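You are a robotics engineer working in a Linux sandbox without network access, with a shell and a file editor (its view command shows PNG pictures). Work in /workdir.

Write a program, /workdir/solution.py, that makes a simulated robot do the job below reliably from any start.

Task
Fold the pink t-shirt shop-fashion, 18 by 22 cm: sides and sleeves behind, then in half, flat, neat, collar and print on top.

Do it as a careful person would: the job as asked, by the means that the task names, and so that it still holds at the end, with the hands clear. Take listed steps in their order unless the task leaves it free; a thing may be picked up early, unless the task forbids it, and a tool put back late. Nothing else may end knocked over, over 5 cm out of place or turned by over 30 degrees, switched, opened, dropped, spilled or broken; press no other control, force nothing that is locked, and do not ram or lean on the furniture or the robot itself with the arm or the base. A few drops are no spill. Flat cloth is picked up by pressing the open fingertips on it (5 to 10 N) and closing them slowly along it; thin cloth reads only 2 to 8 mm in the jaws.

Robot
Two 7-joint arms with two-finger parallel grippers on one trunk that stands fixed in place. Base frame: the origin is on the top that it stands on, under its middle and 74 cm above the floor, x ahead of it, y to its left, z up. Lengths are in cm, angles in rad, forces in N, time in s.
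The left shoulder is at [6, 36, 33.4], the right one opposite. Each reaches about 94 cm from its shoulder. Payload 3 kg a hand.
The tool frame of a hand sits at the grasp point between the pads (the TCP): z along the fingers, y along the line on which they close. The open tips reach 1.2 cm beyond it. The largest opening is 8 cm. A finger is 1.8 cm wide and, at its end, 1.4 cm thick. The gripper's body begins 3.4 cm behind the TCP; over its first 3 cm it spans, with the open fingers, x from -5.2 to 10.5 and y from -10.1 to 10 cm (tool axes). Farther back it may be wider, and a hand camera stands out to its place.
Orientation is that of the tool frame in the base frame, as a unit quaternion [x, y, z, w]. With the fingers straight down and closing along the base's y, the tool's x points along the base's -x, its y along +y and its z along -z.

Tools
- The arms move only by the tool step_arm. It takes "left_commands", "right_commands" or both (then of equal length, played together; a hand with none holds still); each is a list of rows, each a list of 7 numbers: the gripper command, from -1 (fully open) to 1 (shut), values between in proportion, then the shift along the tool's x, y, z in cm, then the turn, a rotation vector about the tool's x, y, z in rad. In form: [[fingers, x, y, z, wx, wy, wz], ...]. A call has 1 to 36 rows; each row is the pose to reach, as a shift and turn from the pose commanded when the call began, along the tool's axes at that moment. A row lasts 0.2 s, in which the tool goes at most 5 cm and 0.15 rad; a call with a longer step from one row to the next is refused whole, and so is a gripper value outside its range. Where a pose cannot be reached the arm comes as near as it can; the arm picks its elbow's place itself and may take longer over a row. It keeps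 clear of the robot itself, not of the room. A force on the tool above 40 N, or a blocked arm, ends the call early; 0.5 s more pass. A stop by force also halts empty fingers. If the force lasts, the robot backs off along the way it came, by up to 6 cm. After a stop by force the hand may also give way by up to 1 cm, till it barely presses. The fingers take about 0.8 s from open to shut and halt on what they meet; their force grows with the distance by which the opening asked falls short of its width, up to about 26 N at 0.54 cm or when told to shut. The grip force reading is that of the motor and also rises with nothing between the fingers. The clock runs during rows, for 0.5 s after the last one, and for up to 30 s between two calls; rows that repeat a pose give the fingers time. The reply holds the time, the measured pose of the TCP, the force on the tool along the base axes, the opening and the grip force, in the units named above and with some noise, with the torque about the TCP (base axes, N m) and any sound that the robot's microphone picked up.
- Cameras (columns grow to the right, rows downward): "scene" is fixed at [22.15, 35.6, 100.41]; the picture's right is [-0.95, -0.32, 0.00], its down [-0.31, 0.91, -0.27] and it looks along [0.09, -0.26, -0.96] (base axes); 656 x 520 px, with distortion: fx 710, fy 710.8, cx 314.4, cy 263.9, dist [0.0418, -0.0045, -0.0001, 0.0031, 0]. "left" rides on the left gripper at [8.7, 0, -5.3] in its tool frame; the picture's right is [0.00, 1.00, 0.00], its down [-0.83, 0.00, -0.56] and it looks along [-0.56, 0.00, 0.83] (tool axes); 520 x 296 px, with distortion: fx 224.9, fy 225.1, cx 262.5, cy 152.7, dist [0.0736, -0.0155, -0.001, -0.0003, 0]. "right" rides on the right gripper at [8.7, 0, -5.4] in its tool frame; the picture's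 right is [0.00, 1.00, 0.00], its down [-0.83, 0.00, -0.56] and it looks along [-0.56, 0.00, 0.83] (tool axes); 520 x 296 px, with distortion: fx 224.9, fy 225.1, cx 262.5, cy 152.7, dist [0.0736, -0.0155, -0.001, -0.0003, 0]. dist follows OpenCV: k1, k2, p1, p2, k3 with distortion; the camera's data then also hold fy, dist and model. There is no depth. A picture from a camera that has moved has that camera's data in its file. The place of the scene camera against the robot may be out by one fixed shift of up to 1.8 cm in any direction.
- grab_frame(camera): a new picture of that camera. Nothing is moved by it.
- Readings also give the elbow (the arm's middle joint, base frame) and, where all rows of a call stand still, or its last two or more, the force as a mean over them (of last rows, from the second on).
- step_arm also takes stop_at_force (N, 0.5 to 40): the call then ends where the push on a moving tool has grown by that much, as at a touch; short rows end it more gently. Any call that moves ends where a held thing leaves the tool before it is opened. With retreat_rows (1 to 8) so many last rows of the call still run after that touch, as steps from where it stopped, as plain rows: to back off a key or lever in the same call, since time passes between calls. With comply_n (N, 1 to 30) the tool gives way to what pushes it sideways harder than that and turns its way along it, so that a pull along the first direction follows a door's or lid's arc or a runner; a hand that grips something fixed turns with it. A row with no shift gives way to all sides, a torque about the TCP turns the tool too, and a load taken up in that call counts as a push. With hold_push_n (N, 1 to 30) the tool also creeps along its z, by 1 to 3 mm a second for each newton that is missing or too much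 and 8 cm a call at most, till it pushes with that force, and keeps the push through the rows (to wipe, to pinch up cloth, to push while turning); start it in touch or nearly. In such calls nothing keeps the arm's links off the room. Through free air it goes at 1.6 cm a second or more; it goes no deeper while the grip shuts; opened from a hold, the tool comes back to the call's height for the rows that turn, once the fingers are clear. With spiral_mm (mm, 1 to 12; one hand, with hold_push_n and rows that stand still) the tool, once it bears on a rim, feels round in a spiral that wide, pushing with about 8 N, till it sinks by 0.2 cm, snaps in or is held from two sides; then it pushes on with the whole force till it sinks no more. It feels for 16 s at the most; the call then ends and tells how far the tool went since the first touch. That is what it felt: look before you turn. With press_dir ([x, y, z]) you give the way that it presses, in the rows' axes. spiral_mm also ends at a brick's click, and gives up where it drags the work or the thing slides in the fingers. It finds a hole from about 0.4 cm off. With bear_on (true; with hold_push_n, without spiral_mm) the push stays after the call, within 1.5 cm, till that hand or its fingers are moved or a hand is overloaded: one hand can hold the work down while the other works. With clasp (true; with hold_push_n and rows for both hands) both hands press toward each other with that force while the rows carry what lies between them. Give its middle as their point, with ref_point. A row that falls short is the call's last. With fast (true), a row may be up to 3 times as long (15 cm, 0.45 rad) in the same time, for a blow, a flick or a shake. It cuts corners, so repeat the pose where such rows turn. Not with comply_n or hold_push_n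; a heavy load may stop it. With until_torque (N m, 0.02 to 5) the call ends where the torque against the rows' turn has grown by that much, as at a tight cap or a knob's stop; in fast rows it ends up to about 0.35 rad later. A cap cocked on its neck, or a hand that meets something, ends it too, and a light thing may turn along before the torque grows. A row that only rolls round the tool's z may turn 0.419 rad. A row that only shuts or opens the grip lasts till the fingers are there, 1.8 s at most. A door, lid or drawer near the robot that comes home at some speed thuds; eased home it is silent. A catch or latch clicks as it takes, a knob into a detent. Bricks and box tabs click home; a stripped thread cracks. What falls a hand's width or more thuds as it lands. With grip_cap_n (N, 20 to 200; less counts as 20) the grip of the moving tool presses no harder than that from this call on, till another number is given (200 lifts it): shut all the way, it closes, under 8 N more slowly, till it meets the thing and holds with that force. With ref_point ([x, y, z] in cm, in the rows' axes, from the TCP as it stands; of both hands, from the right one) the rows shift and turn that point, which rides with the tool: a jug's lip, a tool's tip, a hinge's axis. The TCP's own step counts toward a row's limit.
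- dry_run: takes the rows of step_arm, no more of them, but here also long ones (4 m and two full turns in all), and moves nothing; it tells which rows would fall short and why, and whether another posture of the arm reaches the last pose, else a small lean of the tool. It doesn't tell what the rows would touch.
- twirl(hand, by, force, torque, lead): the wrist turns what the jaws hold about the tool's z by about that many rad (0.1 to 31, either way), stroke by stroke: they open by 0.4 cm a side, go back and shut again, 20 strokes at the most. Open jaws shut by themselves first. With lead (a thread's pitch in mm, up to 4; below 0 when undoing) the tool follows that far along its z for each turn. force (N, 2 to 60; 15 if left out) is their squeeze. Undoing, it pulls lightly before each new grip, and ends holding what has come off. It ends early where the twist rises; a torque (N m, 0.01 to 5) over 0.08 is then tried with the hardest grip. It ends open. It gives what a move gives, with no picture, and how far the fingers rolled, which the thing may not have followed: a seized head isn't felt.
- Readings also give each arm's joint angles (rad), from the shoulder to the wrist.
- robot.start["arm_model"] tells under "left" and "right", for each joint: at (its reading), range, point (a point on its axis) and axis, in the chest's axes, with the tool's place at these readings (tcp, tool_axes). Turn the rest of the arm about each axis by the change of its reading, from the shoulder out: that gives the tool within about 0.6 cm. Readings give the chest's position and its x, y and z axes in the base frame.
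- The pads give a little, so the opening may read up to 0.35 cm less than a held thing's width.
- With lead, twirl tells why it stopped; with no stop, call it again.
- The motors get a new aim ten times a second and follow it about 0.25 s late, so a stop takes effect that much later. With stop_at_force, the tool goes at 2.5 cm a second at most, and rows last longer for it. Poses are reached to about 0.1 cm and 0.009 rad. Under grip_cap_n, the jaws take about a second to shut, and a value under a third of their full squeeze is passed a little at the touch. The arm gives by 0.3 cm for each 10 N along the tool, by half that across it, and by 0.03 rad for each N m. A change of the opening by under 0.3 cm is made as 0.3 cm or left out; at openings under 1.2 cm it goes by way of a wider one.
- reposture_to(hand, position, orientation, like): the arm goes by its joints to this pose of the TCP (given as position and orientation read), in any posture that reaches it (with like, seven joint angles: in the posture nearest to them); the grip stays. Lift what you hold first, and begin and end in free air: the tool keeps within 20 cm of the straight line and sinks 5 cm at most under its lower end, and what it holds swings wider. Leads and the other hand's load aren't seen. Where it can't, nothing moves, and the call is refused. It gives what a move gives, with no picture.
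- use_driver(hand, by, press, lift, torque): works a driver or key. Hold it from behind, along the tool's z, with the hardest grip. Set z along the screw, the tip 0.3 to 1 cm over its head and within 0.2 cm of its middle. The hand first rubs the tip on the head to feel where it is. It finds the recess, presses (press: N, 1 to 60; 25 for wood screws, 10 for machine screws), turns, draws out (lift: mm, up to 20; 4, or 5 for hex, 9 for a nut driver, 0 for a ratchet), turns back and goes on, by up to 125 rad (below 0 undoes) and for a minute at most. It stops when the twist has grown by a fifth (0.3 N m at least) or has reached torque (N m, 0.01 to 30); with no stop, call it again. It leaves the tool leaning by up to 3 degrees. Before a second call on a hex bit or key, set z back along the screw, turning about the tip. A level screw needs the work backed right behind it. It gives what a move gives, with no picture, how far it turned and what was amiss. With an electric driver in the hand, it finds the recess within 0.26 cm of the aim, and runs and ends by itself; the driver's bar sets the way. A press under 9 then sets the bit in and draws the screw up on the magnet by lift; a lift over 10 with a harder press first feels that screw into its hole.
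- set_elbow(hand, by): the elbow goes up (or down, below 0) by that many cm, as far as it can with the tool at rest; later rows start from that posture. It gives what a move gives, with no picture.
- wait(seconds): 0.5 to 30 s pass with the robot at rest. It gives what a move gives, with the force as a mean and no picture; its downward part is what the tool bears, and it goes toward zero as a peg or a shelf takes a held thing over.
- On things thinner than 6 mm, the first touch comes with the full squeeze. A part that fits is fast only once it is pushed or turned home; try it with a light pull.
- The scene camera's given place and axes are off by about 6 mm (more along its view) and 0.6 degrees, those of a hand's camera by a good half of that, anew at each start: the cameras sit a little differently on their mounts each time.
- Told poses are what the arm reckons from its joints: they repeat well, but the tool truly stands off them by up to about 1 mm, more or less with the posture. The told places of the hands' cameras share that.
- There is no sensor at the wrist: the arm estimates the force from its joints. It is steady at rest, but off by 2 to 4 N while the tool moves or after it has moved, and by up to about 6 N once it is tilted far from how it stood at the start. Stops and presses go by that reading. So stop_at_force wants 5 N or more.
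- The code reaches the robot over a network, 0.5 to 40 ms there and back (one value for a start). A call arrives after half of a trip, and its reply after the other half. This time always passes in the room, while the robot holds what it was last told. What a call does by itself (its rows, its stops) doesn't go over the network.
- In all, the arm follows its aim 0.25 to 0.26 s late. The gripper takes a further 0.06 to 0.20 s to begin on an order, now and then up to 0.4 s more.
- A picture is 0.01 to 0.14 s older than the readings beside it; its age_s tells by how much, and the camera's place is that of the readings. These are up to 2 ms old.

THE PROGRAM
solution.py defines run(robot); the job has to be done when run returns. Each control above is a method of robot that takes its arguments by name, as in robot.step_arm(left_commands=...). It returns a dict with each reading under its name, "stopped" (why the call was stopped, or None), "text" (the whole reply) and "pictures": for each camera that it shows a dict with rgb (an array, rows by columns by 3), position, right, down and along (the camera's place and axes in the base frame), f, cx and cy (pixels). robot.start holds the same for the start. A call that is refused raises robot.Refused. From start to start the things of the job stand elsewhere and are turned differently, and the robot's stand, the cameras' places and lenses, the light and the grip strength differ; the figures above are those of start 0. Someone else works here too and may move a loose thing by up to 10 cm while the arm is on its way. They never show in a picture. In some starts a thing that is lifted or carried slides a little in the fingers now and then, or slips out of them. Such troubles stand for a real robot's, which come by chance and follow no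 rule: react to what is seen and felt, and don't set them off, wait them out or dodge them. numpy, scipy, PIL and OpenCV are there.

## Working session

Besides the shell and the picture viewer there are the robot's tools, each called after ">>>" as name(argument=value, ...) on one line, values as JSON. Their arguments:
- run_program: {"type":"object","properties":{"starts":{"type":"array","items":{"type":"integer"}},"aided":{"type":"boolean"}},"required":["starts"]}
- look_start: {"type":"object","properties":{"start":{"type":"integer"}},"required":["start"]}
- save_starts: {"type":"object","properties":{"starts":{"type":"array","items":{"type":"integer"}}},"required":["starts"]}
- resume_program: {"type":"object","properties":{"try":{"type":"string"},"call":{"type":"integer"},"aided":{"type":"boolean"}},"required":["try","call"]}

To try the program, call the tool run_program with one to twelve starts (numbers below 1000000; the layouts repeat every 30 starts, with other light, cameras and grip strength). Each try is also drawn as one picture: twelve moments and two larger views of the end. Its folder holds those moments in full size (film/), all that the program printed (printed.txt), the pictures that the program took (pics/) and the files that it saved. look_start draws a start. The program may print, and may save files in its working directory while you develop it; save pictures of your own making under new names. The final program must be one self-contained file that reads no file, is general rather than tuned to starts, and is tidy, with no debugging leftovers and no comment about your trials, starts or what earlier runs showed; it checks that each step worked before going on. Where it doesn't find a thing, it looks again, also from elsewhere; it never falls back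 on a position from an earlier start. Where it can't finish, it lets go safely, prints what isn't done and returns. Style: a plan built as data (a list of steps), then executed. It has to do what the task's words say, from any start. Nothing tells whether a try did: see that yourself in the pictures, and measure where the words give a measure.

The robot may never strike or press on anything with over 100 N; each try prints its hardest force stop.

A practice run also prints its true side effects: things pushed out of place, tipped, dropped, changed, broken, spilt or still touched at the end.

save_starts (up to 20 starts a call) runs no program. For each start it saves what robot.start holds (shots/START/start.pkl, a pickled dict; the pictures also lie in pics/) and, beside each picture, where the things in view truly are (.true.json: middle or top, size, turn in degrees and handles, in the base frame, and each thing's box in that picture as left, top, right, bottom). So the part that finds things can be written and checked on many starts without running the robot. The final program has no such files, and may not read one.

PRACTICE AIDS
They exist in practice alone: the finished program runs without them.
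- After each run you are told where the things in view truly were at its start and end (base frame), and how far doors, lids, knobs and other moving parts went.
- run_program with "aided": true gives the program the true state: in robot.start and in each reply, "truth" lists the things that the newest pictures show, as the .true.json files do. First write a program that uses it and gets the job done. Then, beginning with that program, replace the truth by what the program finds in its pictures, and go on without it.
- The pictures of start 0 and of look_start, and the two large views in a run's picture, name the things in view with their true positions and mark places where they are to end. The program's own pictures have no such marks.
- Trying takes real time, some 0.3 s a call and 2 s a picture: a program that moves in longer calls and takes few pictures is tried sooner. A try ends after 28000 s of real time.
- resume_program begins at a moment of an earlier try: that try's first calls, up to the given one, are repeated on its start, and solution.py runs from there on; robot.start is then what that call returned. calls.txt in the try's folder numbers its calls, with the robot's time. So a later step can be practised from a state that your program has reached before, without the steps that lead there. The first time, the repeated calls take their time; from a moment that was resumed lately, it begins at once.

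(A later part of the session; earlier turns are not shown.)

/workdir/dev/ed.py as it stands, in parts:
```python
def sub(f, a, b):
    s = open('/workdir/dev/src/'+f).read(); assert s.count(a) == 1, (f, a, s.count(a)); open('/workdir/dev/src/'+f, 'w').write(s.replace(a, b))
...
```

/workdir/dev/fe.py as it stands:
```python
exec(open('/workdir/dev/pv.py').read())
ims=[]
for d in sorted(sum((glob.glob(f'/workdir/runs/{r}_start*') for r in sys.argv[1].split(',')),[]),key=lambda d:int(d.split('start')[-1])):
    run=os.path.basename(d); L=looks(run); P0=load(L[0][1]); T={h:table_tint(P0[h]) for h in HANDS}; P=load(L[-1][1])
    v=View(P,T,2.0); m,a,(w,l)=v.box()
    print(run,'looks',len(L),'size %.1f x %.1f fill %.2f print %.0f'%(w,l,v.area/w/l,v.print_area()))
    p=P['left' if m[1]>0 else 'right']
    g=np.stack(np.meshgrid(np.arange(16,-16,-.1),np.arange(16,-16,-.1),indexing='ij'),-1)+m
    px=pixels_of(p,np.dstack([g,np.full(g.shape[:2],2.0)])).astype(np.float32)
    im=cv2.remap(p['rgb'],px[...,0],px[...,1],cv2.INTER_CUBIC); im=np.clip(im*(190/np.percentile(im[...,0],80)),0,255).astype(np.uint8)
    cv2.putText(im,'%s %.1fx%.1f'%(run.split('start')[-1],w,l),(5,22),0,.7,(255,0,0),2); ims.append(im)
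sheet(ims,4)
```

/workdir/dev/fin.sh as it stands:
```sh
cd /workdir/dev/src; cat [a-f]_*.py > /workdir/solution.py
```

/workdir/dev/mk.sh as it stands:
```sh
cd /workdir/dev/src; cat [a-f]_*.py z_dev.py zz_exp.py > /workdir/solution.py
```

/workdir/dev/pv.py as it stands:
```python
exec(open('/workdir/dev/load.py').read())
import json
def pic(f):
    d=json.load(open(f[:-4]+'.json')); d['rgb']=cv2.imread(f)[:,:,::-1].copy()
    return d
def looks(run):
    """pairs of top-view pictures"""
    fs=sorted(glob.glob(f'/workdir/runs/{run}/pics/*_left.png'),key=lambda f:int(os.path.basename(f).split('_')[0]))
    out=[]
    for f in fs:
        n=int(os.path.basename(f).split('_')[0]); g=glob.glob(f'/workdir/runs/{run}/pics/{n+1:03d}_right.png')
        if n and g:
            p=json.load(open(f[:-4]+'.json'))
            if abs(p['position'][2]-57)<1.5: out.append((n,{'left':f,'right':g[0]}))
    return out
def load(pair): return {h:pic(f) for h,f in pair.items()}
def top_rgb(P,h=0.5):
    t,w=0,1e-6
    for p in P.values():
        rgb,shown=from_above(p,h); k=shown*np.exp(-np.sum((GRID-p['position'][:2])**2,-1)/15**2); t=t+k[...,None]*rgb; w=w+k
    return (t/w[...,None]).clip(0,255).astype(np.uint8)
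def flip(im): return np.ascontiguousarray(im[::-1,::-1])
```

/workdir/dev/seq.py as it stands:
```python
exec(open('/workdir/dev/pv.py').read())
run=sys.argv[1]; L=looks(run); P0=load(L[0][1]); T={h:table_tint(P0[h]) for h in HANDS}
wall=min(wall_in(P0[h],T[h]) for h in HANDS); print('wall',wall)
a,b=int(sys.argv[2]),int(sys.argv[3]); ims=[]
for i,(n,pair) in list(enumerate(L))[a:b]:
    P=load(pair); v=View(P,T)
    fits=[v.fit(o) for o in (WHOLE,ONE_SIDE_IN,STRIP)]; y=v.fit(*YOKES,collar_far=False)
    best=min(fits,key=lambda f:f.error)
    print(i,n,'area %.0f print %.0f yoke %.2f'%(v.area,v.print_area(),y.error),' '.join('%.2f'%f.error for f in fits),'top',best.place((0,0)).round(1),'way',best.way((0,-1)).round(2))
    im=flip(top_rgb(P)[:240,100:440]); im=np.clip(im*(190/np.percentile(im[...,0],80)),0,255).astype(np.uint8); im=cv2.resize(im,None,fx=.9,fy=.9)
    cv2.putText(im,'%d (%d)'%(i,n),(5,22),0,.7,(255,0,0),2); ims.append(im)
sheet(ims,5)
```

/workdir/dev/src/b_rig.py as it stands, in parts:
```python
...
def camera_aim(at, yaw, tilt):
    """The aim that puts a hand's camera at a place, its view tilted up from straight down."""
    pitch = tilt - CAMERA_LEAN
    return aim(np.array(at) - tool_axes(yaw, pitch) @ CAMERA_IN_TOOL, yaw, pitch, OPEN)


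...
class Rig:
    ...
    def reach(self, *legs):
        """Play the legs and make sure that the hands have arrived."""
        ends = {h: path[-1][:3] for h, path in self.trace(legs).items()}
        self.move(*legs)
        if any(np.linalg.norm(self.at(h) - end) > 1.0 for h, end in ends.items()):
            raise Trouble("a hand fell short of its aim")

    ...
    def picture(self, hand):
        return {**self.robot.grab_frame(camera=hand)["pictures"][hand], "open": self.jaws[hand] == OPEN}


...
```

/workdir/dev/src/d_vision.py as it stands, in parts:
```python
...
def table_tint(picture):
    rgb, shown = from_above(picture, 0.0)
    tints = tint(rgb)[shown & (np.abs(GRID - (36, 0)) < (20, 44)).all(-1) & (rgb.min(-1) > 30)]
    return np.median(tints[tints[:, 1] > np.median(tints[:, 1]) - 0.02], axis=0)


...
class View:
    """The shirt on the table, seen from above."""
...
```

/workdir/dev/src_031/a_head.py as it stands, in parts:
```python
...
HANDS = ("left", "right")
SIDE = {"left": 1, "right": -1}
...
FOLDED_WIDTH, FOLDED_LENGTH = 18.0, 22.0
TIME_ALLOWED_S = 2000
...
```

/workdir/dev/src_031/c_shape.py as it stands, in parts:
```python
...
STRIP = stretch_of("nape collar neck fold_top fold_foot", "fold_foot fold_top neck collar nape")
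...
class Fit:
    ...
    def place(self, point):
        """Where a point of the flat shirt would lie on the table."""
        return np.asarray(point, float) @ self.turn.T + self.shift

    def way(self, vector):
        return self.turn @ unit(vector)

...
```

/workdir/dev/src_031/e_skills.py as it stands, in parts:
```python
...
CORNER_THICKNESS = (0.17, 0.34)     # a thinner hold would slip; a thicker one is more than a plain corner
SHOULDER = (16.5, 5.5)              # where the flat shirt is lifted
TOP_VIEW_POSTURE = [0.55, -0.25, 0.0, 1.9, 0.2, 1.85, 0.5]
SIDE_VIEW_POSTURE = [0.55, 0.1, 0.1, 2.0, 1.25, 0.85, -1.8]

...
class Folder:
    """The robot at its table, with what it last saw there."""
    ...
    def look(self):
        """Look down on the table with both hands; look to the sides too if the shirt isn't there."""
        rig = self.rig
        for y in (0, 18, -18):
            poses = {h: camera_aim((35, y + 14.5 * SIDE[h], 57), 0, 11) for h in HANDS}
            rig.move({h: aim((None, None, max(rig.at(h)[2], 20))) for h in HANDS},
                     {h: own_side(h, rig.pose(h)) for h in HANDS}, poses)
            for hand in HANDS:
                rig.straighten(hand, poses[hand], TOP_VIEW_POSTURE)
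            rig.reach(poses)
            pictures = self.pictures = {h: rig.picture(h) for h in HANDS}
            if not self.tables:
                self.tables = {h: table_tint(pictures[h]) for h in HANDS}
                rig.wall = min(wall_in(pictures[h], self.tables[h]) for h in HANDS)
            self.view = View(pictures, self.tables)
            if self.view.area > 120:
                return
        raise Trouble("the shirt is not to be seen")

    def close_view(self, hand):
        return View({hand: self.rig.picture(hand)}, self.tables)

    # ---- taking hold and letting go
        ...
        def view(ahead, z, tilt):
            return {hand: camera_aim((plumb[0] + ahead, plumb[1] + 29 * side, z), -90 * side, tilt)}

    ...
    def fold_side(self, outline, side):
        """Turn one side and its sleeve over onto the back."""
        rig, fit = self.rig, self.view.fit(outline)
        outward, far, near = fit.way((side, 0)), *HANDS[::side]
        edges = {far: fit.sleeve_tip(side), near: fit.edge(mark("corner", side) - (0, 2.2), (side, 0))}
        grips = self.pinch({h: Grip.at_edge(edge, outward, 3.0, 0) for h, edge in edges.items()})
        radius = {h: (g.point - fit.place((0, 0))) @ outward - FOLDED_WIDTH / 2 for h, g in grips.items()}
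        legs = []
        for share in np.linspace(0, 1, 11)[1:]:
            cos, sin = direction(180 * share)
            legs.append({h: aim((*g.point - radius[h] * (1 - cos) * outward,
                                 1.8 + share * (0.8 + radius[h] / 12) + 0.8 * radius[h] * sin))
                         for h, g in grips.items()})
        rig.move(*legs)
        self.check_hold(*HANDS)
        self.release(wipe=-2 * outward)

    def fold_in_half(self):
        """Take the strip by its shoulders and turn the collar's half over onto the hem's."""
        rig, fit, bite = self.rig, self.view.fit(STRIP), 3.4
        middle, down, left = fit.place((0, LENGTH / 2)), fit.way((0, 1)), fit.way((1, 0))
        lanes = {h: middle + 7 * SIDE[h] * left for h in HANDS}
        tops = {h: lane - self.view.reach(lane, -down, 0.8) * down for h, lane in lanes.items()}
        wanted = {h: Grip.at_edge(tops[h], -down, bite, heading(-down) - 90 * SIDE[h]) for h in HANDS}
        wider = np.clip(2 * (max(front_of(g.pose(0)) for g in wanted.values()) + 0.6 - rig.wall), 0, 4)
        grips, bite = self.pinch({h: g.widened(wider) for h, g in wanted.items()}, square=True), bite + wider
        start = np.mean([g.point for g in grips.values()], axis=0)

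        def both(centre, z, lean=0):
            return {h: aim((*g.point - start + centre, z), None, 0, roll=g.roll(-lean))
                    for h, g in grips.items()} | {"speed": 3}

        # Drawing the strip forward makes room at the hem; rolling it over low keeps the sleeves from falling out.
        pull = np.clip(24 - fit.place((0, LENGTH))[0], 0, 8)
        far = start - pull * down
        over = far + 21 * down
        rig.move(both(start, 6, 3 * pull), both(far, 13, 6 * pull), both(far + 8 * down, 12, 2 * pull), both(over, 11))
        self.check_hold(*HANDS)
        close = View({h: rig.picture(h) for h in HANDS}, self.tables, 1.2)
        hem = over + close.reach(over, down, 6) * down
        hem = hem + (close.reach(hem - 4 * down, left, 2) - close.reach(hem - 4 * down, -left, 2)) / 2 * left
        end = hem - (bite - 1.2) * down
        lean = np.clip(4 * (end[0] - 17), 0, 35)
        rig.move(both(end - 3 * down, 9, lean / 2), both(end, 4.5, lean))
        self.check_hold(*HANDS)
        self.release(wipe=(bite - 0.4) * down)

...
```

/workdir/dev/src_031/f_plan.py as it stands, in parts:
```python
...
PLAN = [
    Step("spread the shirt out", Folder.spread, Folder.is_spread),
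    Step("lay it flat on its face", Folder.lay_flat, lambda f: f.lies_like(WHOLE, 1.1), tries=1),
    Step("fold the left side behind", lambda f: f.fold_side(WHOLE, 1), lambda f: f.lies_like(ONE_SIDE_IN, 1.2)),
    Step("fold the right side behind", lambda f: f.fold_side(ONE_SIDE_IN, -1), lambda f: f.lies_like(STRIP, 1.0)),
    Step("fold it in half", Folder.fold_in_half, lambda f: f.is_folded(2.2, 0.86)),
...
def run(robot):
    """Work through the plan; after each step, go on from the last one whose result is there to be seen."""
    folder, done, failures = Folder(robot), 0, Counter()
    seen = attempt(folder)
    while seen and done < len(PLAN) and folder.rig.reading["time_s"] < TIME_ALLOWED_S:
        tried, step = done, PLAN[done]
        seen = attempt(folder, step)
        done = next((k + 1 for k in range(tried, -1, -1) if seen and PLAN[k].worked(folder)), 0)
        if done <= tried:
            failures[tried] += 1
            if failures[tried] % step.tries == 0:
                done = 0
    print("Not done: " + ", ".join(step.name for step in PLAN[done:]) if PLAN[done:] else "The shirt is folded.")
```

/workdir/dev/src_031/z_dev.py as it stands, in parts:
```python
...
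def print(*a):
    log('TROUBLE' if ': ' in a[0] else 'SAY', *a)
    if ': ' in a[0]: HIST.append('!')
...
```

View /workdir/dev/v.png

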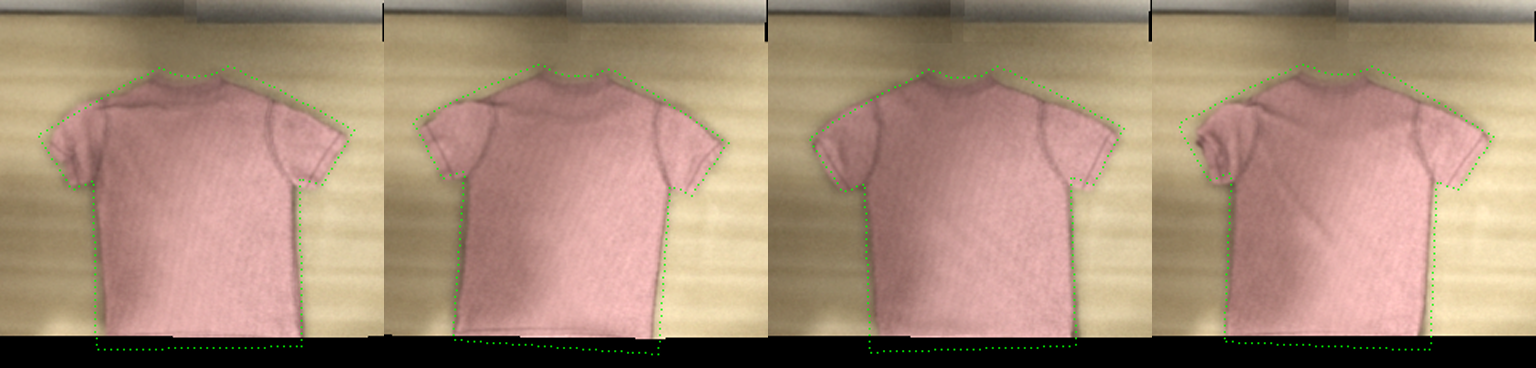

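```bash
cd /workdir/dev; cat > e1.py <<'EOF'
from ed import *
sub('e_skills.py', '''        close = View({h: rig.picture(h) for h in HANDS}, self.tables, 1.2)
        hem = over + close.reach(over, down, 6) * down
        hem = hem + (close.reach(hem - 4 * down, left, 2) - close.reach(hem - 4 * down, -left, 2)) / 2 * left
        end = hem - (bite - 1.2) * down
''', '''        end = self.hem_below(over, down, left) - (bite - 1.6) * down
''')
sub('e_skills.py', '''    def fold_in_half(self):
''', '''    def hem_below(self, centre, down, left):
        """The middle of the hem that lies under the hands; each hand's camera sees the half on its side."""
        halves = [(self.close_view(h, 1.2), SIDE[h] * left) for h in HANDS]
        hem = centre + np.mean([view.reach(centre + 4.5 * out, down, 2.5) for view, out in halves]) * down
        aside = np.mean([view.reach(hem - 4 * down, out, 2) * out for view, out in halves], axis=0)
        return hem + np.clip(aside @ left, -2.5, 2.5) * left

    def fold_in_half(self):
''')
sub('e_skills.py', '''    def close_view(self, hand):
        return View({hand: self.rig.picture(hand)}, self.tables)
''', '''    def close_view(self, hand, height=0.5):
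        return View({hand: self.rig.picture(hand)}, self.tables, height)
''')
sub('e_skills.py', 'camera_aim((35, y + 14.5 * SIDE[h], 57), 0, 11)', 'camera_aim((min(rig.wall - 32.5, 35), y + 14.5 * SIDE[h], 57), 0, 11)')
sub('e_skills.py', '''        radius = {h: (g.point - fit.place((0, 0))) @ outward - FOLDED_WIDTH / 2 for h, g in grips.items()}
''', '''        crease = fit.place((side * (FOLDED_WIDTH / 2 - BULGE), 0))
        radius = {h: (g.point - crease) @ outward for h, g in grips.items()}
''')
sub('e_skills.py', '''SHOULDER = (16.5, 5.5)              # where the flat shirt is lifted
''', '''SHOULDER = (16.5, 5.5)              # where the flat shirt is lifted
BULGE = 0.2                         # how far a side's fold stands out beyond its line
''')
sub('f_plan.py', '''    """Work through the plan; after each step, go on from the last one whose result is there to be seen."""
''', '''    """Work through the plan; after each step, go on from the last one whose result is there to be seen.

    Once the time is up, a round that is under way is finished, but no new one is begun.
    """
''')
sub('f_plan.py', 'while seen and done < len(PLAN) and folder.rig.reading["time_s"] < TIME_ALLOWED_S:', 'while seen and done < len(PLAN) and (done or folder.rig.reading["time_s"] < TIME_ALLOWED_S):')
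EOF
python e1.py; cat t2.py | head -60; cat > src/zz_exp.py <<'EOF'


def before(robot): pass
def after(robot, F): pass
EOF
cat > h4.py <<'EOF'
exec(open('/workdir/dev/pv.py').read())
def tcp_of(p):
    a=np.array(p['along']); d=np.array(p['down']); z=0.83*a-0.56*d; x=-0.56*a-0.83*d
    return np.array(p['position'])-8.7*x+5.3*z
for d in sorted(glob.glob('/workdir/runs/031_start*')):
    run=os.path.basename(d); L=looks(run); P0=load(L[0][1]); T={h:table_tint(P0[h]) for h in HANDS}
    for f in sorted(glob.glob(d+'/pics/*_left.png')):
        n=int(os.path.basename(f).split('_')[0]); g=f'{d}/pics/{n+1:03d}_right.png'
        j=json.load(open(f[:-4]+'.json'))
        if not os.path.exists(g) or abs(j['position'][2]-16.1)>0.5: continue
        li=max(i for i,(m,_) in enumerate(L) if m<n)
        fit=View(load(L[li][1]),T).fit(STRIP); down,left=fit.way((0,1)),fit.way((1,0))
        P={'left':pic(f),'right':pic(g)}
        for p in P.values(): p['open']=False
        over=(tcp_of(P['left'])+tcp_of(P['right']))[:2]/2
        F=Folder.__new__(Folder); F.tables=T; F.rig=type('R',(),{'picture':staticmethod(lambda h:P[h])})
        e=F.hem_below(over,down,left)-over; print(run,n,round(e@down,1),round(e@left,1))
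EOF
python h4.py
```

```text
exec(open('/workdir/dev/fake.py').read())
G={}; exec(open('/workdir/solution.py').read(),G)
pk=lambda f:{k:v for k,v in pickle.load(open(f,'rb')).items()}
G['View'].shift_to=lambda *a:np.zeros(2)
for st,ks in ((5,(1,3,4,5,6)),(11,(1,2,3,4,5))):
    R=Fake(st,check=True); fs=sorted(glob.glob(f'../runs/013_start{st}/snap_*_look.pkl'))
    R.dry_run=lambda **k:{'text':'ok'}; R.reposture_to=lambda **k:R.r
    F=G['Folder'](R)
    for i,k in enumerate(ks):
        c={**pk(fs[2*k]),**pk(fs[2*k+1])}; R.grab_frame=lambda camera:{'pictures':c}
        F.look(); G['note'](F,'x'); print(st,i,[bool(s.worked(F)) for s in G['PLAN']])
        if i<4: G['PLAN'][i+1].act(F)
    F.lift_heap()
031_start120 1062 12.5 0.9
031_start120 207 11.1 0.2
031_start120 625 12.1 0.4
031_start120 881 12.7 0.0
031_start121 153 11.2 2.1
031_start122 110 13.8 0.7
031_start123 140 13.3 0.0
031_start124 231 13.0 0.5
031_start125 110 11.2 0.6
031_start126 244 13.5 -0.4
031_start127 160 13.1 0.0
031_start128 109 12.1 0.6
031_start129 206 13.6 -0.1
031_start134 137 13.2 -0.5
031_start134 297 13.3 -0.1
031_start143 108 13.8 0.4
031_start143 302 12.7 1.5
```

```bash
cd /workdir/dev; sh mk.sh; python t2.py 2>&1 | tail -14; rm -f snap_* hold_* top_* end_* log.txt; sh fin.sh; awk 'length>120{print FILENAME": "FNR": "length}' ../solution.py; grep -c pickle ../solution.py; cp -r src src_032; cp ../solution.py sol_032.py
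```

```text
5 0 [True, False, False, False, False, False]
5 1 [True, True, False, False, False, False]
5 2 [False, False, True, False, False, False]
5 3 [False, False, False, True, False, False]
5 4 [False, False, False, False, True, True]
11 0 [True, False, False, False, False, False]
11 1 [True, True, False, False, False, False]
11 2 [False, False, True, False, False, False]
11 3 [False, False, False, True, False, False]
11 4 [False, False, False, False, True, True]
0
```

>>> run_program(starts=[150,180,160,161,162,163,165,166,167,168,169,170], aided=false)

```text
start 150: the program ran to its end; ended at 457 s after 235 calls; force stops 0; side effects: none; picture: runs/032_start150/film.png
truly, at the start (base frame, cm): pink t-shirt middle [28.0, 33.8, 2.2], its own corners (two of the hem, then the upper outer ends) [[31.8, 29.7, 0.3], [27.3, 34.0, 0.2], [32.9, 38.8, 0.1], [18.4, 26.1, 0.2]], the middle of its top edge [23.3, 37.1, 0.2], 22% lying open; gear clock leaflet middle [50.4, 76.5, 9.3], turned -90.0 degrees
truly, at the end (base frame, cm): pink t-shirt middle [35.3, 0.5, 1.2], its own corners (two of the hem, then the upper outer ends) [[25.2, -6.0, 1.0], [24.6, 2.7, 0.9], [33.7, -2.7, 0.9], [34.6, 1.4, 0.7]], the middle of its top edge [24.7, 0.7, 0.7], 26% lying open
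fold the left side behind: stopped in row 9 (left hand): the arm was blocked (arm near the other arm); the commanded pose is now the measured one
The shirt is folded.

start 180: the program ran to its end; ended at 213 s after 115 calls; force stops 0; side effects: none; picture: runs/032_start180/film.png
truly, at the start (base frame, cm): pink t-shirt middle [28.0, 33.8, 2.2], its own corners (two of the hem, then the upper outer ends) [[31.8, 29.7, 0.3], [27.3, 34.0, 0.2], [32.9, 38.8, 0.1], [18.4, 26.1, 0.2]], the middle of its top edge [23.3, 37.1, 0.2], 22% lying open; gear clock leaflet middle [50.3, 76.5, 9.3], turned -90.0 degrees
truly, at the end (base frame, cm): pink t-shirt middle [35.3, 1.6, 1.2], its own corners (two of the hem, then the upper outer ends) [[24.9, -1.7, 1.4], [25.2, 4.3, 1.1], [34.2, -2.1, 1.3], [36.0, 2.9, 0.6]], the middle of its top edge [24.4, 2.2, 1.1], 26% lying open
The shirt is folded.

start 160: the program ran to its end; ended at 270 s after 142 calls; force stops 0; side effects: none; picture: runs/032_start160/film.png
truly, at the start (base frame, cm): pink t-shirt middle [28.5, 25.3, 2.2], its own corners (two of the hem, then the upper outer ends) [[32.3, 21.3, 0.3], [27.8, 25.5, 0.2], [33.3, 30.4, 0.1], [19.0, 17.4, 0.1]], the middle of its top edge [23.7, 28.5, 0.2], 22% lying open; gear clock leaflet middle [55.4, 71.5, 9.3], turned -90.0 degrees
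truly, at the end (base frame, cm): pink t-shirt middle [40.4, -2.7, 1.2], its own corners (two of the hem, then the upper outer ends) [[29.8, -5.2, 1.2], [30.8, 0.0, 1.5], [38.9, -6.3, 1.3], [39.6, 1.2, 1.0]], the middle of its top edge [30.1, -2.2, 1.3], 25% lying open
The shirt is folded.

start 161: the program ran to its end; ended at 270 s after 142 calls; force stops 0; side effects: none; picture: runs/032_start161/film.png
truly, at the start (base frame, cm): pink t-shirt middle [35.2, 29.7, 2.2], its own corners (two of the hem, then the upper outer ends) [[38.1, 25.0, 0.3], [34.6, 30.1, 0.2], [40.9, 33.8, 0.1], [24.3, 23.9, 0.2]], the middle of its top edge [31.1, 33.8, 0.2], 22% lying open; gear clock leaflet middle [60.3, 71.5, 9.3], turned -90.0 degrees
truly, at the end (base frame, cm): pink t-shirt middle [38.3, -2.6, 1.1], its own corners (two of the hem, then the upper outer ends) [[28.0, -4.1, 1.5], [29.0, 1.8, 1.0], [36.8, -6.3, 1.4], [37.4, 1.9, 1.3]], the middle of its top edge [28.2, -1.0, 0.9], 25% lying open
The shirt is folded.

start 162: the program ran to its end; ended at 193 s after 104 calls; force stops 0; side effects: none; picture: runs/032_start162/film.png
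truly, at the start (base frame, cm): pink t-shirt middle [30.8, 43.1, 2.2], its own corners (two of the hem, then the upper outer ends) [[32.4, 37.8, 0.3], [30.3, 43.6, 0.2], [37.4, 45.5, 0.1], [18.8, 40.4, 0.2]], the middle of its top edge [28.0, 48.2, 0.2], 22% lying open; gear clock leaflet middle [60.4, 86.5, 9.3], turned -90.0 degrees
truly, at the end (base frame, cm): pink t-shirt middle [39.7, -1.0, 1.3], its own corners (two of the hem, then the upper outer ends) [[28.5, -7.4, 0.3], [29.0, 3.2, 1.4], [38.4, -6.6, 1.7], [45.3, 3.2, 0.9]], the middle of its top edge [29.0, -1.7, 0.4], 26% lying open
The shirt is folded.

start 163: the program ran to its end; ended at 185 s after 104 calls; force stops 0; side effects: none; picture: runs/032_start163/film.png
truly, at the start (base frame, cm): pink t-shirt middle [30.7, 32.6, 2.2], its own corners (two of the hem, then the upper outer ends) [[31.0, 27.0, 0.3], [30.3, 33.2, 0.2], [37.7, 33.4, 0.1], [18.4, 32.7, 0.2]], the middle of its top edge [29.1, 38.1, 0.2], 22% lying open; gear clock leaflet middle [60.4, 76.5, 9.3], turned -90.0 degrees
truly, at the end (base frame, cm): pink t-shirt middle [38.6, 1.2, 1.2], its own corners (two of the hem, then the upper outer ends) [[28.3, -1.5, 1.5], [28.4, 2.7, 1.0], [38.3, -1.1, 1.2], [37.9, 4.7, 0.8]], the middle of its top edge [28.2, 2.1, 1.2], 25% lying open
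The shirt is folded.

start 165: the program ran to its end; ended at 563 s after 299 calls; force stops 0; side effects: none; picture: runs/032_start165/film.png
truly, at the start (base frame, cm): pink t-shirt middle [29.0, 29.6, 2.2], its own corners (two of the hem, then the upper outer ends) [[33.1, 25.9, 0.3], [28.3, 29.7, 0.2], [33.3, 35.1, 0.1], [20.3, 20.9, 0.2]], the middle of its top edge [23.9, 32.3, 0.2], 22% lying open; gear clock leaflet middle [55.3, 71.5, 9.3], turned -90.0 degrees
truly, at the end (base frame, cm): pink t-shirt middle [40.7, 1.4, 1.2], its own corners (two of the hem, then the upper outer ends) [[31.5, -2.8, 1.0], [30.0, 2.6, 1.3], [38.4, -1.4, 1.3], [41.6, 1.4, 0.5]], the middle of its top edge [29.9, 1.2, 0.9], 25% lying open
The shirt is folded.

start 166: the program ran to its end; ended at 303 s after 159 calls; force stops 0; side effects: none; picture: runs/032_start166/film.png
truly, at the start (base frame, cm): pink t-shirt middle [28.9, 32.4, 2.2], its own corners (two of the hem, then the upper outer ends) [[31.9, 27.8, 0.3], [28.2, 32.8, 0.2], [34.6, 36.5, 0.1], [18.1, 26.4, 0.2]], the middle of its top edge [24.8, 36.5, 0.2], 22% lying open
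truly, at the end (base frame, cm): pink t-shirt middle [39.6, -2.4, 1.2], its own corners (two of the hem, then the upper outer ends) [[27.7, -4.9, 1.4], [29.2, 1.0, 1.0], [38.4, -6.2, 1.3], [43.4, -0.2, 1.2]], the middle of its top edge [29.6, -2.2, 0.7], 26% lying open
The shirt is folded.

start 167: the program ran to its end; ended at 637 s after 327 calls; force stops 0; side effects: none; picture: runs/032_start167/film.png
truly, at the start (base frame, cm): pink t-shirt middle [29.1, 28.7, 2.2], its own corners (two of the hem, then the upper outer ends) [[33.1, 24.8, 0.3], [28.4, 28.8, 0.2], [33.6, 34.0, 0.1], [20.1, 20.3, 0.2]], the middle of its top edge [24.1, 31.6, 0.2], 22% lying open; gear clock leaflet middle [55.3, 71.5, 9.3], turned -90.0 degrees
truly, at the end (base frame, cm): pink t-shirt middle [39.5, 2.6, 1.2], its own corners (two of the hem, then the upper outer ends) [[29.8, -1.2, 1.3], [28.4, 5.2, 1.0], [38.1, -0.7, 1.6], [40.7, 4.8, 1.4]], the middle of its top edge [29.6, 2.0, 0.8], 25% lying open
spread the shirt out: the arms cannot get at the shirt
The shirt is folded.

start 168: the program ran to its end; ended at 341 s after 188 calls; force stops 0; side effects: none; picture: runs/032_start168/film.png
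truly, at the start (base frame, cm): pink t-shirt middle [29.6, 32.8, 2.2], its own corners (two of the hem, then the upper outer ends) [[33.6, 28.9, 0.3], [28.9, 32.9, 0.2], [34.1, 38.1, 0.1], [20.5, 24.4, 0.2]], the middle of its top edge [24.6, 35.7, 0.2], 22% lying open; gear clock leaflet middle [60.3, 76.5, 9.3], turned -90.0 degrees
truly, at the end (base frame, cm): pink t-shirt middle [38.7, 2.6, 1.2], its own corners (two of the hem, then the upper outer ends) [[29.4, -0.3, 1.2], [28.2, 5.5, 0.9], [36.8, -0.5, 1.7], [40.7, -0.1, 0.6]], the middle of its top edge [28.9, 2.1, 0.7], 25% lying open
The shirt is folded.

start 169: the program ran to its end; ended at 266 s after 142 calls; force stops 0; side effects: none; picture: runs/032_start169/film.png
truly, at the start (base frame, cm): pink t-shirt middle [34.2, 28.3, 2.2], its own corners (two of the hem, then the upper outer ends) [[37.0, 23.5, 0.3], [33.6, 28.6, 0.2], [40.0, 32.2, 0.1], [23.2, 22.7, 0.2]], the middle of its top edge [30.2, 32.5, 0.2], 22% lying open; gear clock leaflet middle [60.3, 76.5, 9.3], turned -90.0 degrees
truly, at the end (base frame, cm): pink t-shirt middle [38.5, -2.6, 1.2], its own corners (two of the hem, then the upper outer ends) [[28.6, -3.8, 1.4], [28.6, 0.9, 1.1], [38.4, -5.8, 1.3], [34.9, 2.5, 0.9]], the middle of its top edge [29.0, -1.6, 1.0], 25% lying open
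The shirt is folded.

start 170: the program ran to its end; ended at 578 s after 301 calls; force stops 0; side effects: none; picture: runs/032_start170/film.png
truly, at the start (base frame, cm): pink t-shirt middle [31.2, 30.4, 2.2], its own corners (two of the hem, then the upper outer ends) [[32.9, 25.1, 0.3], [30.7, 30.9, 0.2], [37.8, 32.9, 0.1], [19.2, 27.6, 0.2]], the middle of its top edge [28.4, 35.5, 0.2], 22% lying open
truly, at the end (base frame, cm): pink t-shirt middle [40.0, -1.8, 1.2], its own corners (two of the hem, then the upper outer ends) [[28.5, -3.4, 1.2], [30.1, 2.0, 1.1], [38.6, -6.2, 1.2], [38.9, 3.3, 0.9]], the middle of its top edge [30.1, -1.3, 1.1], 25% lying open
The shirt is folded.
```

```bash
cd /workdir/dev; python fe.py 032
```

```text
032_start150 looks 13 size 19.5 x 20.8 fill 0.91 print 32
032_start160 looks 9 size 18.0 x 20.7 fill 0.94 print 32
032_start161 looks 9 size 18.5 x 21.6 fill 0.89 print 33
032_start162 looks 7 size 19.2 x 21.0 fill 0.93 print 26
032_start163 looks 7 size 18.0 x 21.7 fill 0.93 print 32
032_start165 looks 15 size 18.0 x 21.8 fill 0.92 print 28
032_start166 looks 8 size 19.1 x 21.6 fill 0.91 print 27
032_start167 looks 17 size 17.5 x 21.2 fill 0.93 print 29
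032_start168 looks 11 size 17.8 x 20.7 fill 0.93 print 31
032_start169 looks 9 size 17.8 x 20.8 fill 0.93 print 31
032_start170 looks 15 size 18.5 x 21.5 fill 0.91 print 26
032_start180 looks 7 size 18.4 x 21.8 fill 0.92 print 31
```

View /workdir/dev/v.png

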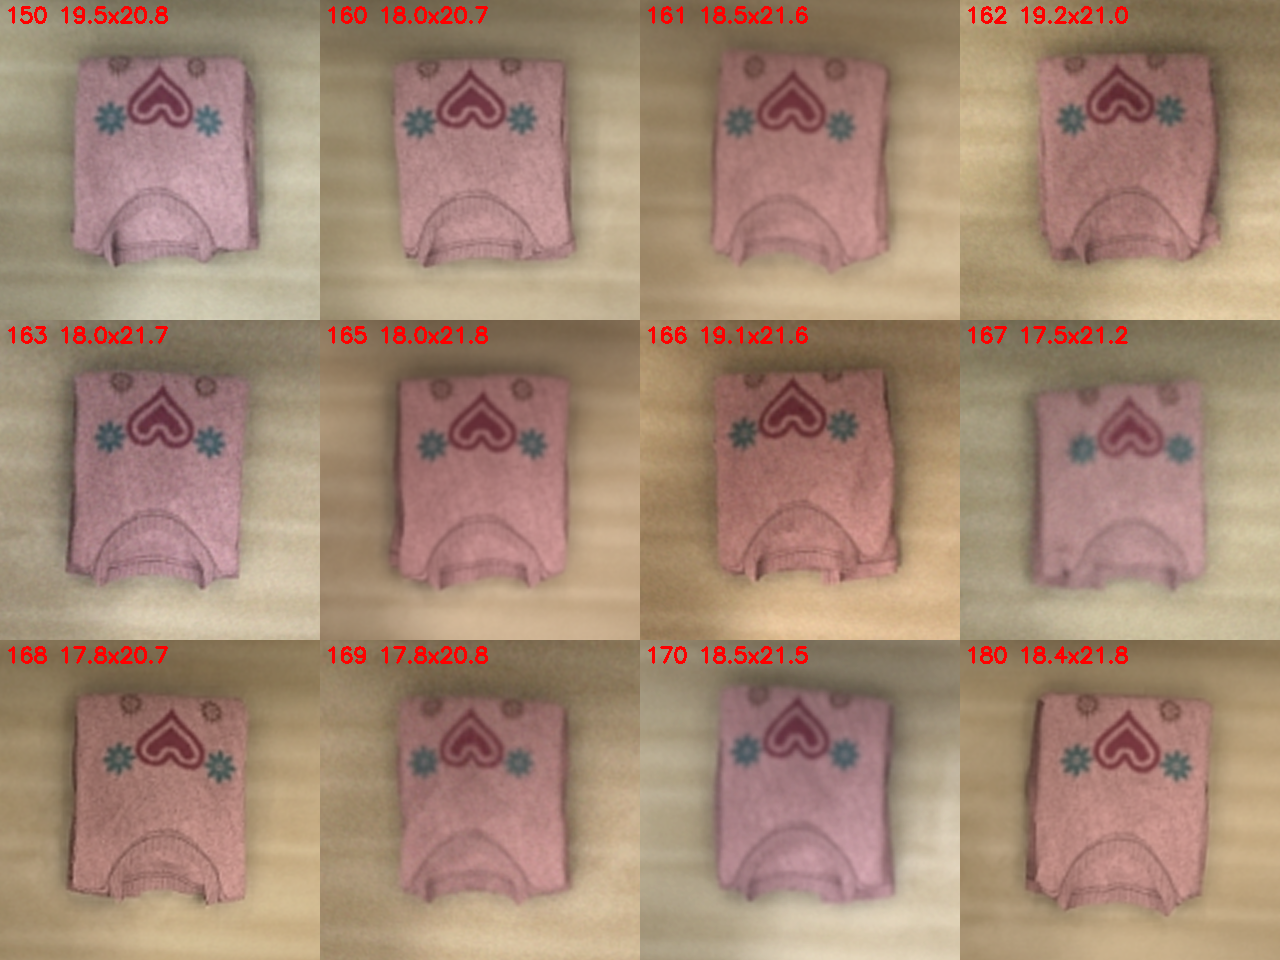

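```bash
cd /workdir/dev; python seq.py 032_start150 0 20; cp v.png v1.png; python seq.py 032_start167 0 20 >/dev/null; cp v.png v2.png; python seq.py 032_start165 0 20 > /dev/null; cp v.png v3.png; python seq.py 032_start170 0 20 >/dev/null; python - <<'EOF'
import cv2,numpy as np
cv2.imwrite('v.png',cv2.resize(np.vstack([cv2.imread(f) for f in ('v2.png','v3.png','v.png')]),None,fx=.8,fy=.8,interpolation=cv2.INTER_AREA))
EOF
grep -n -B8 -A3 "near the other" ../runs/024_start60/log.txt | cut -c1-420
```

```text
wall 64.5
0 5 area 327 print 0 yoke 5.60 11.73 9.58 8.01 top [46.1 46. ] way [0.82 0.58]
1 46 area 809 print 0 yoke 0.79 7.16 4.41 3.45 top [41.6 14.7] way [0.32 0.95]
2 66 area 1086 print 0 yoke 1.82 3.82 3.76 4.41 top [ 44.1 -19.9] way [ 0.37 -0.93]
3 104 area 999 print 0 yoke 0.50 5.54 3.42 3.69 top [37.1 21. ] way [0.23 0.97]
4 123 area 1360 print 0 yoke 0.66 1.22 2.65 4.86 top [56.   0.2] way [ 1.   -0.03]
5 148 area 934 print 0 yoke 0.39 6.13 3.40 3.29 top [ 44.4 -12.1] way [ 0.42 -0.91]
6 165 area 1365 print 0 yoke 0.44 1.25 2.56 4.91 top [56.5 -1.3] way [1.   0.02]
7 191 area 982 print 0 yoke 0.44 5.69 3.10 3.23 top [36.1 21.8] way [0.27 0.96]
8 209 area 1384 print 0 yoke 0.61 1.10 2.64 4.81 top [56.   0.2] way [ 1.   -0.05]
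9 227 area 1021 print 0 yoke 1.83 4.39 1.15 2.54 top [56.1 -0.5] way [ 1.   -0.05]
10 245 area 719 print 0 yoke 1.63 8.09 4.51 0.86 top [55.7 -1. ] way [ 1.   -0.06]
11 263 area 373 print 31 yoke 4.87 11.07 8.82 7.47 top [ 54.5 -11.9] way [ 0.86 -0.51]
12 273 area 378 print 32 yoke 4.81 11.01 8.72 7.39 top [ 54.4 -11.9] way [ 0.86 -0.52]
45-[approach] t=111.1 real=726   | l [44.4, 22.6, 13.2, -2.7, 0.1, 0.0] F[2.0, -0.4, -1.0] o8.01 g0.2 q[1.8, -0.3, -1.6, 2.7, -0.7, 0.6, 0.8] E[16.8, 44.0, 63.2] | r [18.3, 16.6, 12.3, -12.3, -19.8, -0.4] F[-1.1, -0.6, 1.5] o8.01 g0.0 q[0.9, 0.4, 0.4, 2.2, 0.4, 0.7, 1.2] E[14.9, -19.7, 60.3]
46-shift [44.2, 22.5] [0.25 0.25]
47-shift [14.7, 17.7] [0.  0.5]
48-[pinch] t=112.6 real=732   | l [44.5, 22.8, 2.2, -2.5, 0.3, -4.8] F[3.2, -0.5, 2.2] o3.74 g0.0 q[2.4, -0.6, -2.4, 2.6, -1.2, 0.3, 1.1] E[27.0, 46.1, 56.3] | r [14.7, 18.2, 2.2, -12.5, -20.1, -5.0] F[-1.3, 0.5, 2.0] o3.78 g0.1 q[1.0, 0.6, 0.3, 2.1, 0.3, 0.6, 1.3] E[17.0, -13.3, 54.2]
49-[press] t=114.2 real=741   | l [44.5, 22.7, 1.6, -2.3, 0.4, -4.6] F[-1.0, 0.9, 10.0] o3.74 g0.0 q[2.5, -0.6, -2.4, 2.5, -1.2, 0.3, 1.1] E[27.4, 46.0, 56.0] | r [14.6, 18.2, 1.7, -12.7, -19.9, -4.6] F[0.3, -4.0, 9.2] o3.71 g0.0 q[1.0, 0.6, 0.3, 2.1, 0.3, 0.5, 1.3] E[17.0, -13.1, 54.0]
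50-[press] t=115.7 real=750   | l [44.5, 22.7, 1.6, -2.4, 0.3, -4.7] F[0.1, 0.6, 7.8] o3.74 g0.1 q[2.5, -0.6, -2.4, 2.5, -1.2, 0.3, 1.1] E[27.4, 46.0, 55.9] | r [14.6, 18.2, 1.7, -12.7, -19.9, -4.6] F[0.1, -4.1, 9.3] o3.71 g0.1 q[1.0, 0.6, 0.3, 2.1, 0.3, 0.5, 1.3] E[17.0, -13.1, 54.0]
51-[pinch] t=117.4 real=763   | l [44.4, 20.8, 1.5, -2.5, 0.2, -4.7] F[-0.2, 0.4, 5.5] o0.38 g3.2 q[2.5, -0.6, -2.4, 2.5, -1.2, 0.3, 1.1] E[28.1, 45.3, 55.5] | r [14.1, 16.4, 1.6, -12.7, -19.8, -4.8] F[-0.7, 1.8, 7.1] o0.38 g3.0 q[1.0, 0.6, 0.3, 2.2, 0.3, 0.5, 1.3] E[16.9, -13.8, 54.7]
52-[fold_side] t=120.0 real=785   | l [43.3, -0.6, 3.4, -2.5, 0.1, -4.6] F[2.7, 0.1, 1.6] o0.38 g2.6 q[2.8, -1.0, -2.1, 2.2, -1.3, 0.7, 1.5] E[35.1, 39.3, 47.9] | r [13.8, 6.4, 2.8, -12.7, -20.0, -4.9] F[-1.1, -0.2, 1.5] o0.28 g24.4 q[0.9, 0.4, 0.4, 2.5, 0.4, 0.4, 1.1] E[16.2, -18.5, 59.0]
53:[release] t=123.8 real=816 stopped in row 9 (left hand): the arm was blocked (arm near the other arm); the commanded   | l [43.2, -2.5, 18.3, -2.6, 0.3, -1.6] F[0.9, -1.2, -1.6] o3.46 g0.1 q[2.6, -1.4, -1.5, 2.2, -1.4, 1.5, 1.6] E[36.5, 45.5, 40.0] | r [18.3, 3.4, 16.8, -12.8, -19.7, -0.6] F[-1.1, 0.1, 0.4] o3.46 g0.0 q[0.7, -0.1, 0.5, 2.6, 0.6, 0.7, 1.0] E[7.5, -29.8, 65.4]
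54:TROUBLE fold the left side behind: stopped in row 9 (left hand): the arm was blocked (arm near the other arm); the commanded pose is now the measured one
55-[let_go] t=127.9 real=822   | l [48.0, 32.1, 35.9, 0.1, -0.3, -0.2] F[0.0, 1.3, -0.9] o8.01 g0.1 q[1.7, -1.4, -1.0, 2.3, -1.1, 1.9, 1.0] E[17.6, 65.4, 41.8] | r [48.0, -32.0, 36.0, -0.0, -0.2, 0.3] F[-0.9, 0.2, 0.7] o8.01 g0.0 q[0.3, -0.4, -0.2, 2.4, -0.1, 1.1, 0.2] E[1.5, -39.0, 65.6]
56-[look] t=130.2 real=824   | l [40.8, 14.3, 48.6, 0.1, -22.7, 0.1] F[0.1, -1.1, 0.6] o8.01 g0.1 q[2.2, -1.1, -1.0, 1.9, -0.5, 2.0, 1.3] E[26.8, 52.5, 52.4] | r [40.9, -14.4, 48.5, 0.0, -23.1, -0.6] F[-1.4, 0.0, 0.6] o8.01 g0.0 q[0.4, -0.2, 0.0, 1.9, 0.2, 1.8, 0.5] E[6.8, -35.5, 66.0]
57-[look] t=134.4 real=829   | l [40.9, 14.5, 48.7, -0.0, -23.1, 0.1] F[-0.7, -1.3, 2.0] o8.01 g0.2 q[0.5, -0.2, -0.0, 1.9, 0.2, 1.8, 0.5] E[6.9, 35.8, 66.0] | r [40.9, -14.5, 48.7, -0.0, -23.2, 0.2] F[-1.3, -0.2, 1.7] o8.01 g0.0 q[0.4, -0.2, 0.0, 1.9, 0.2, 1.8, 0.5] E[6.8, -35.6, 66.0]
```

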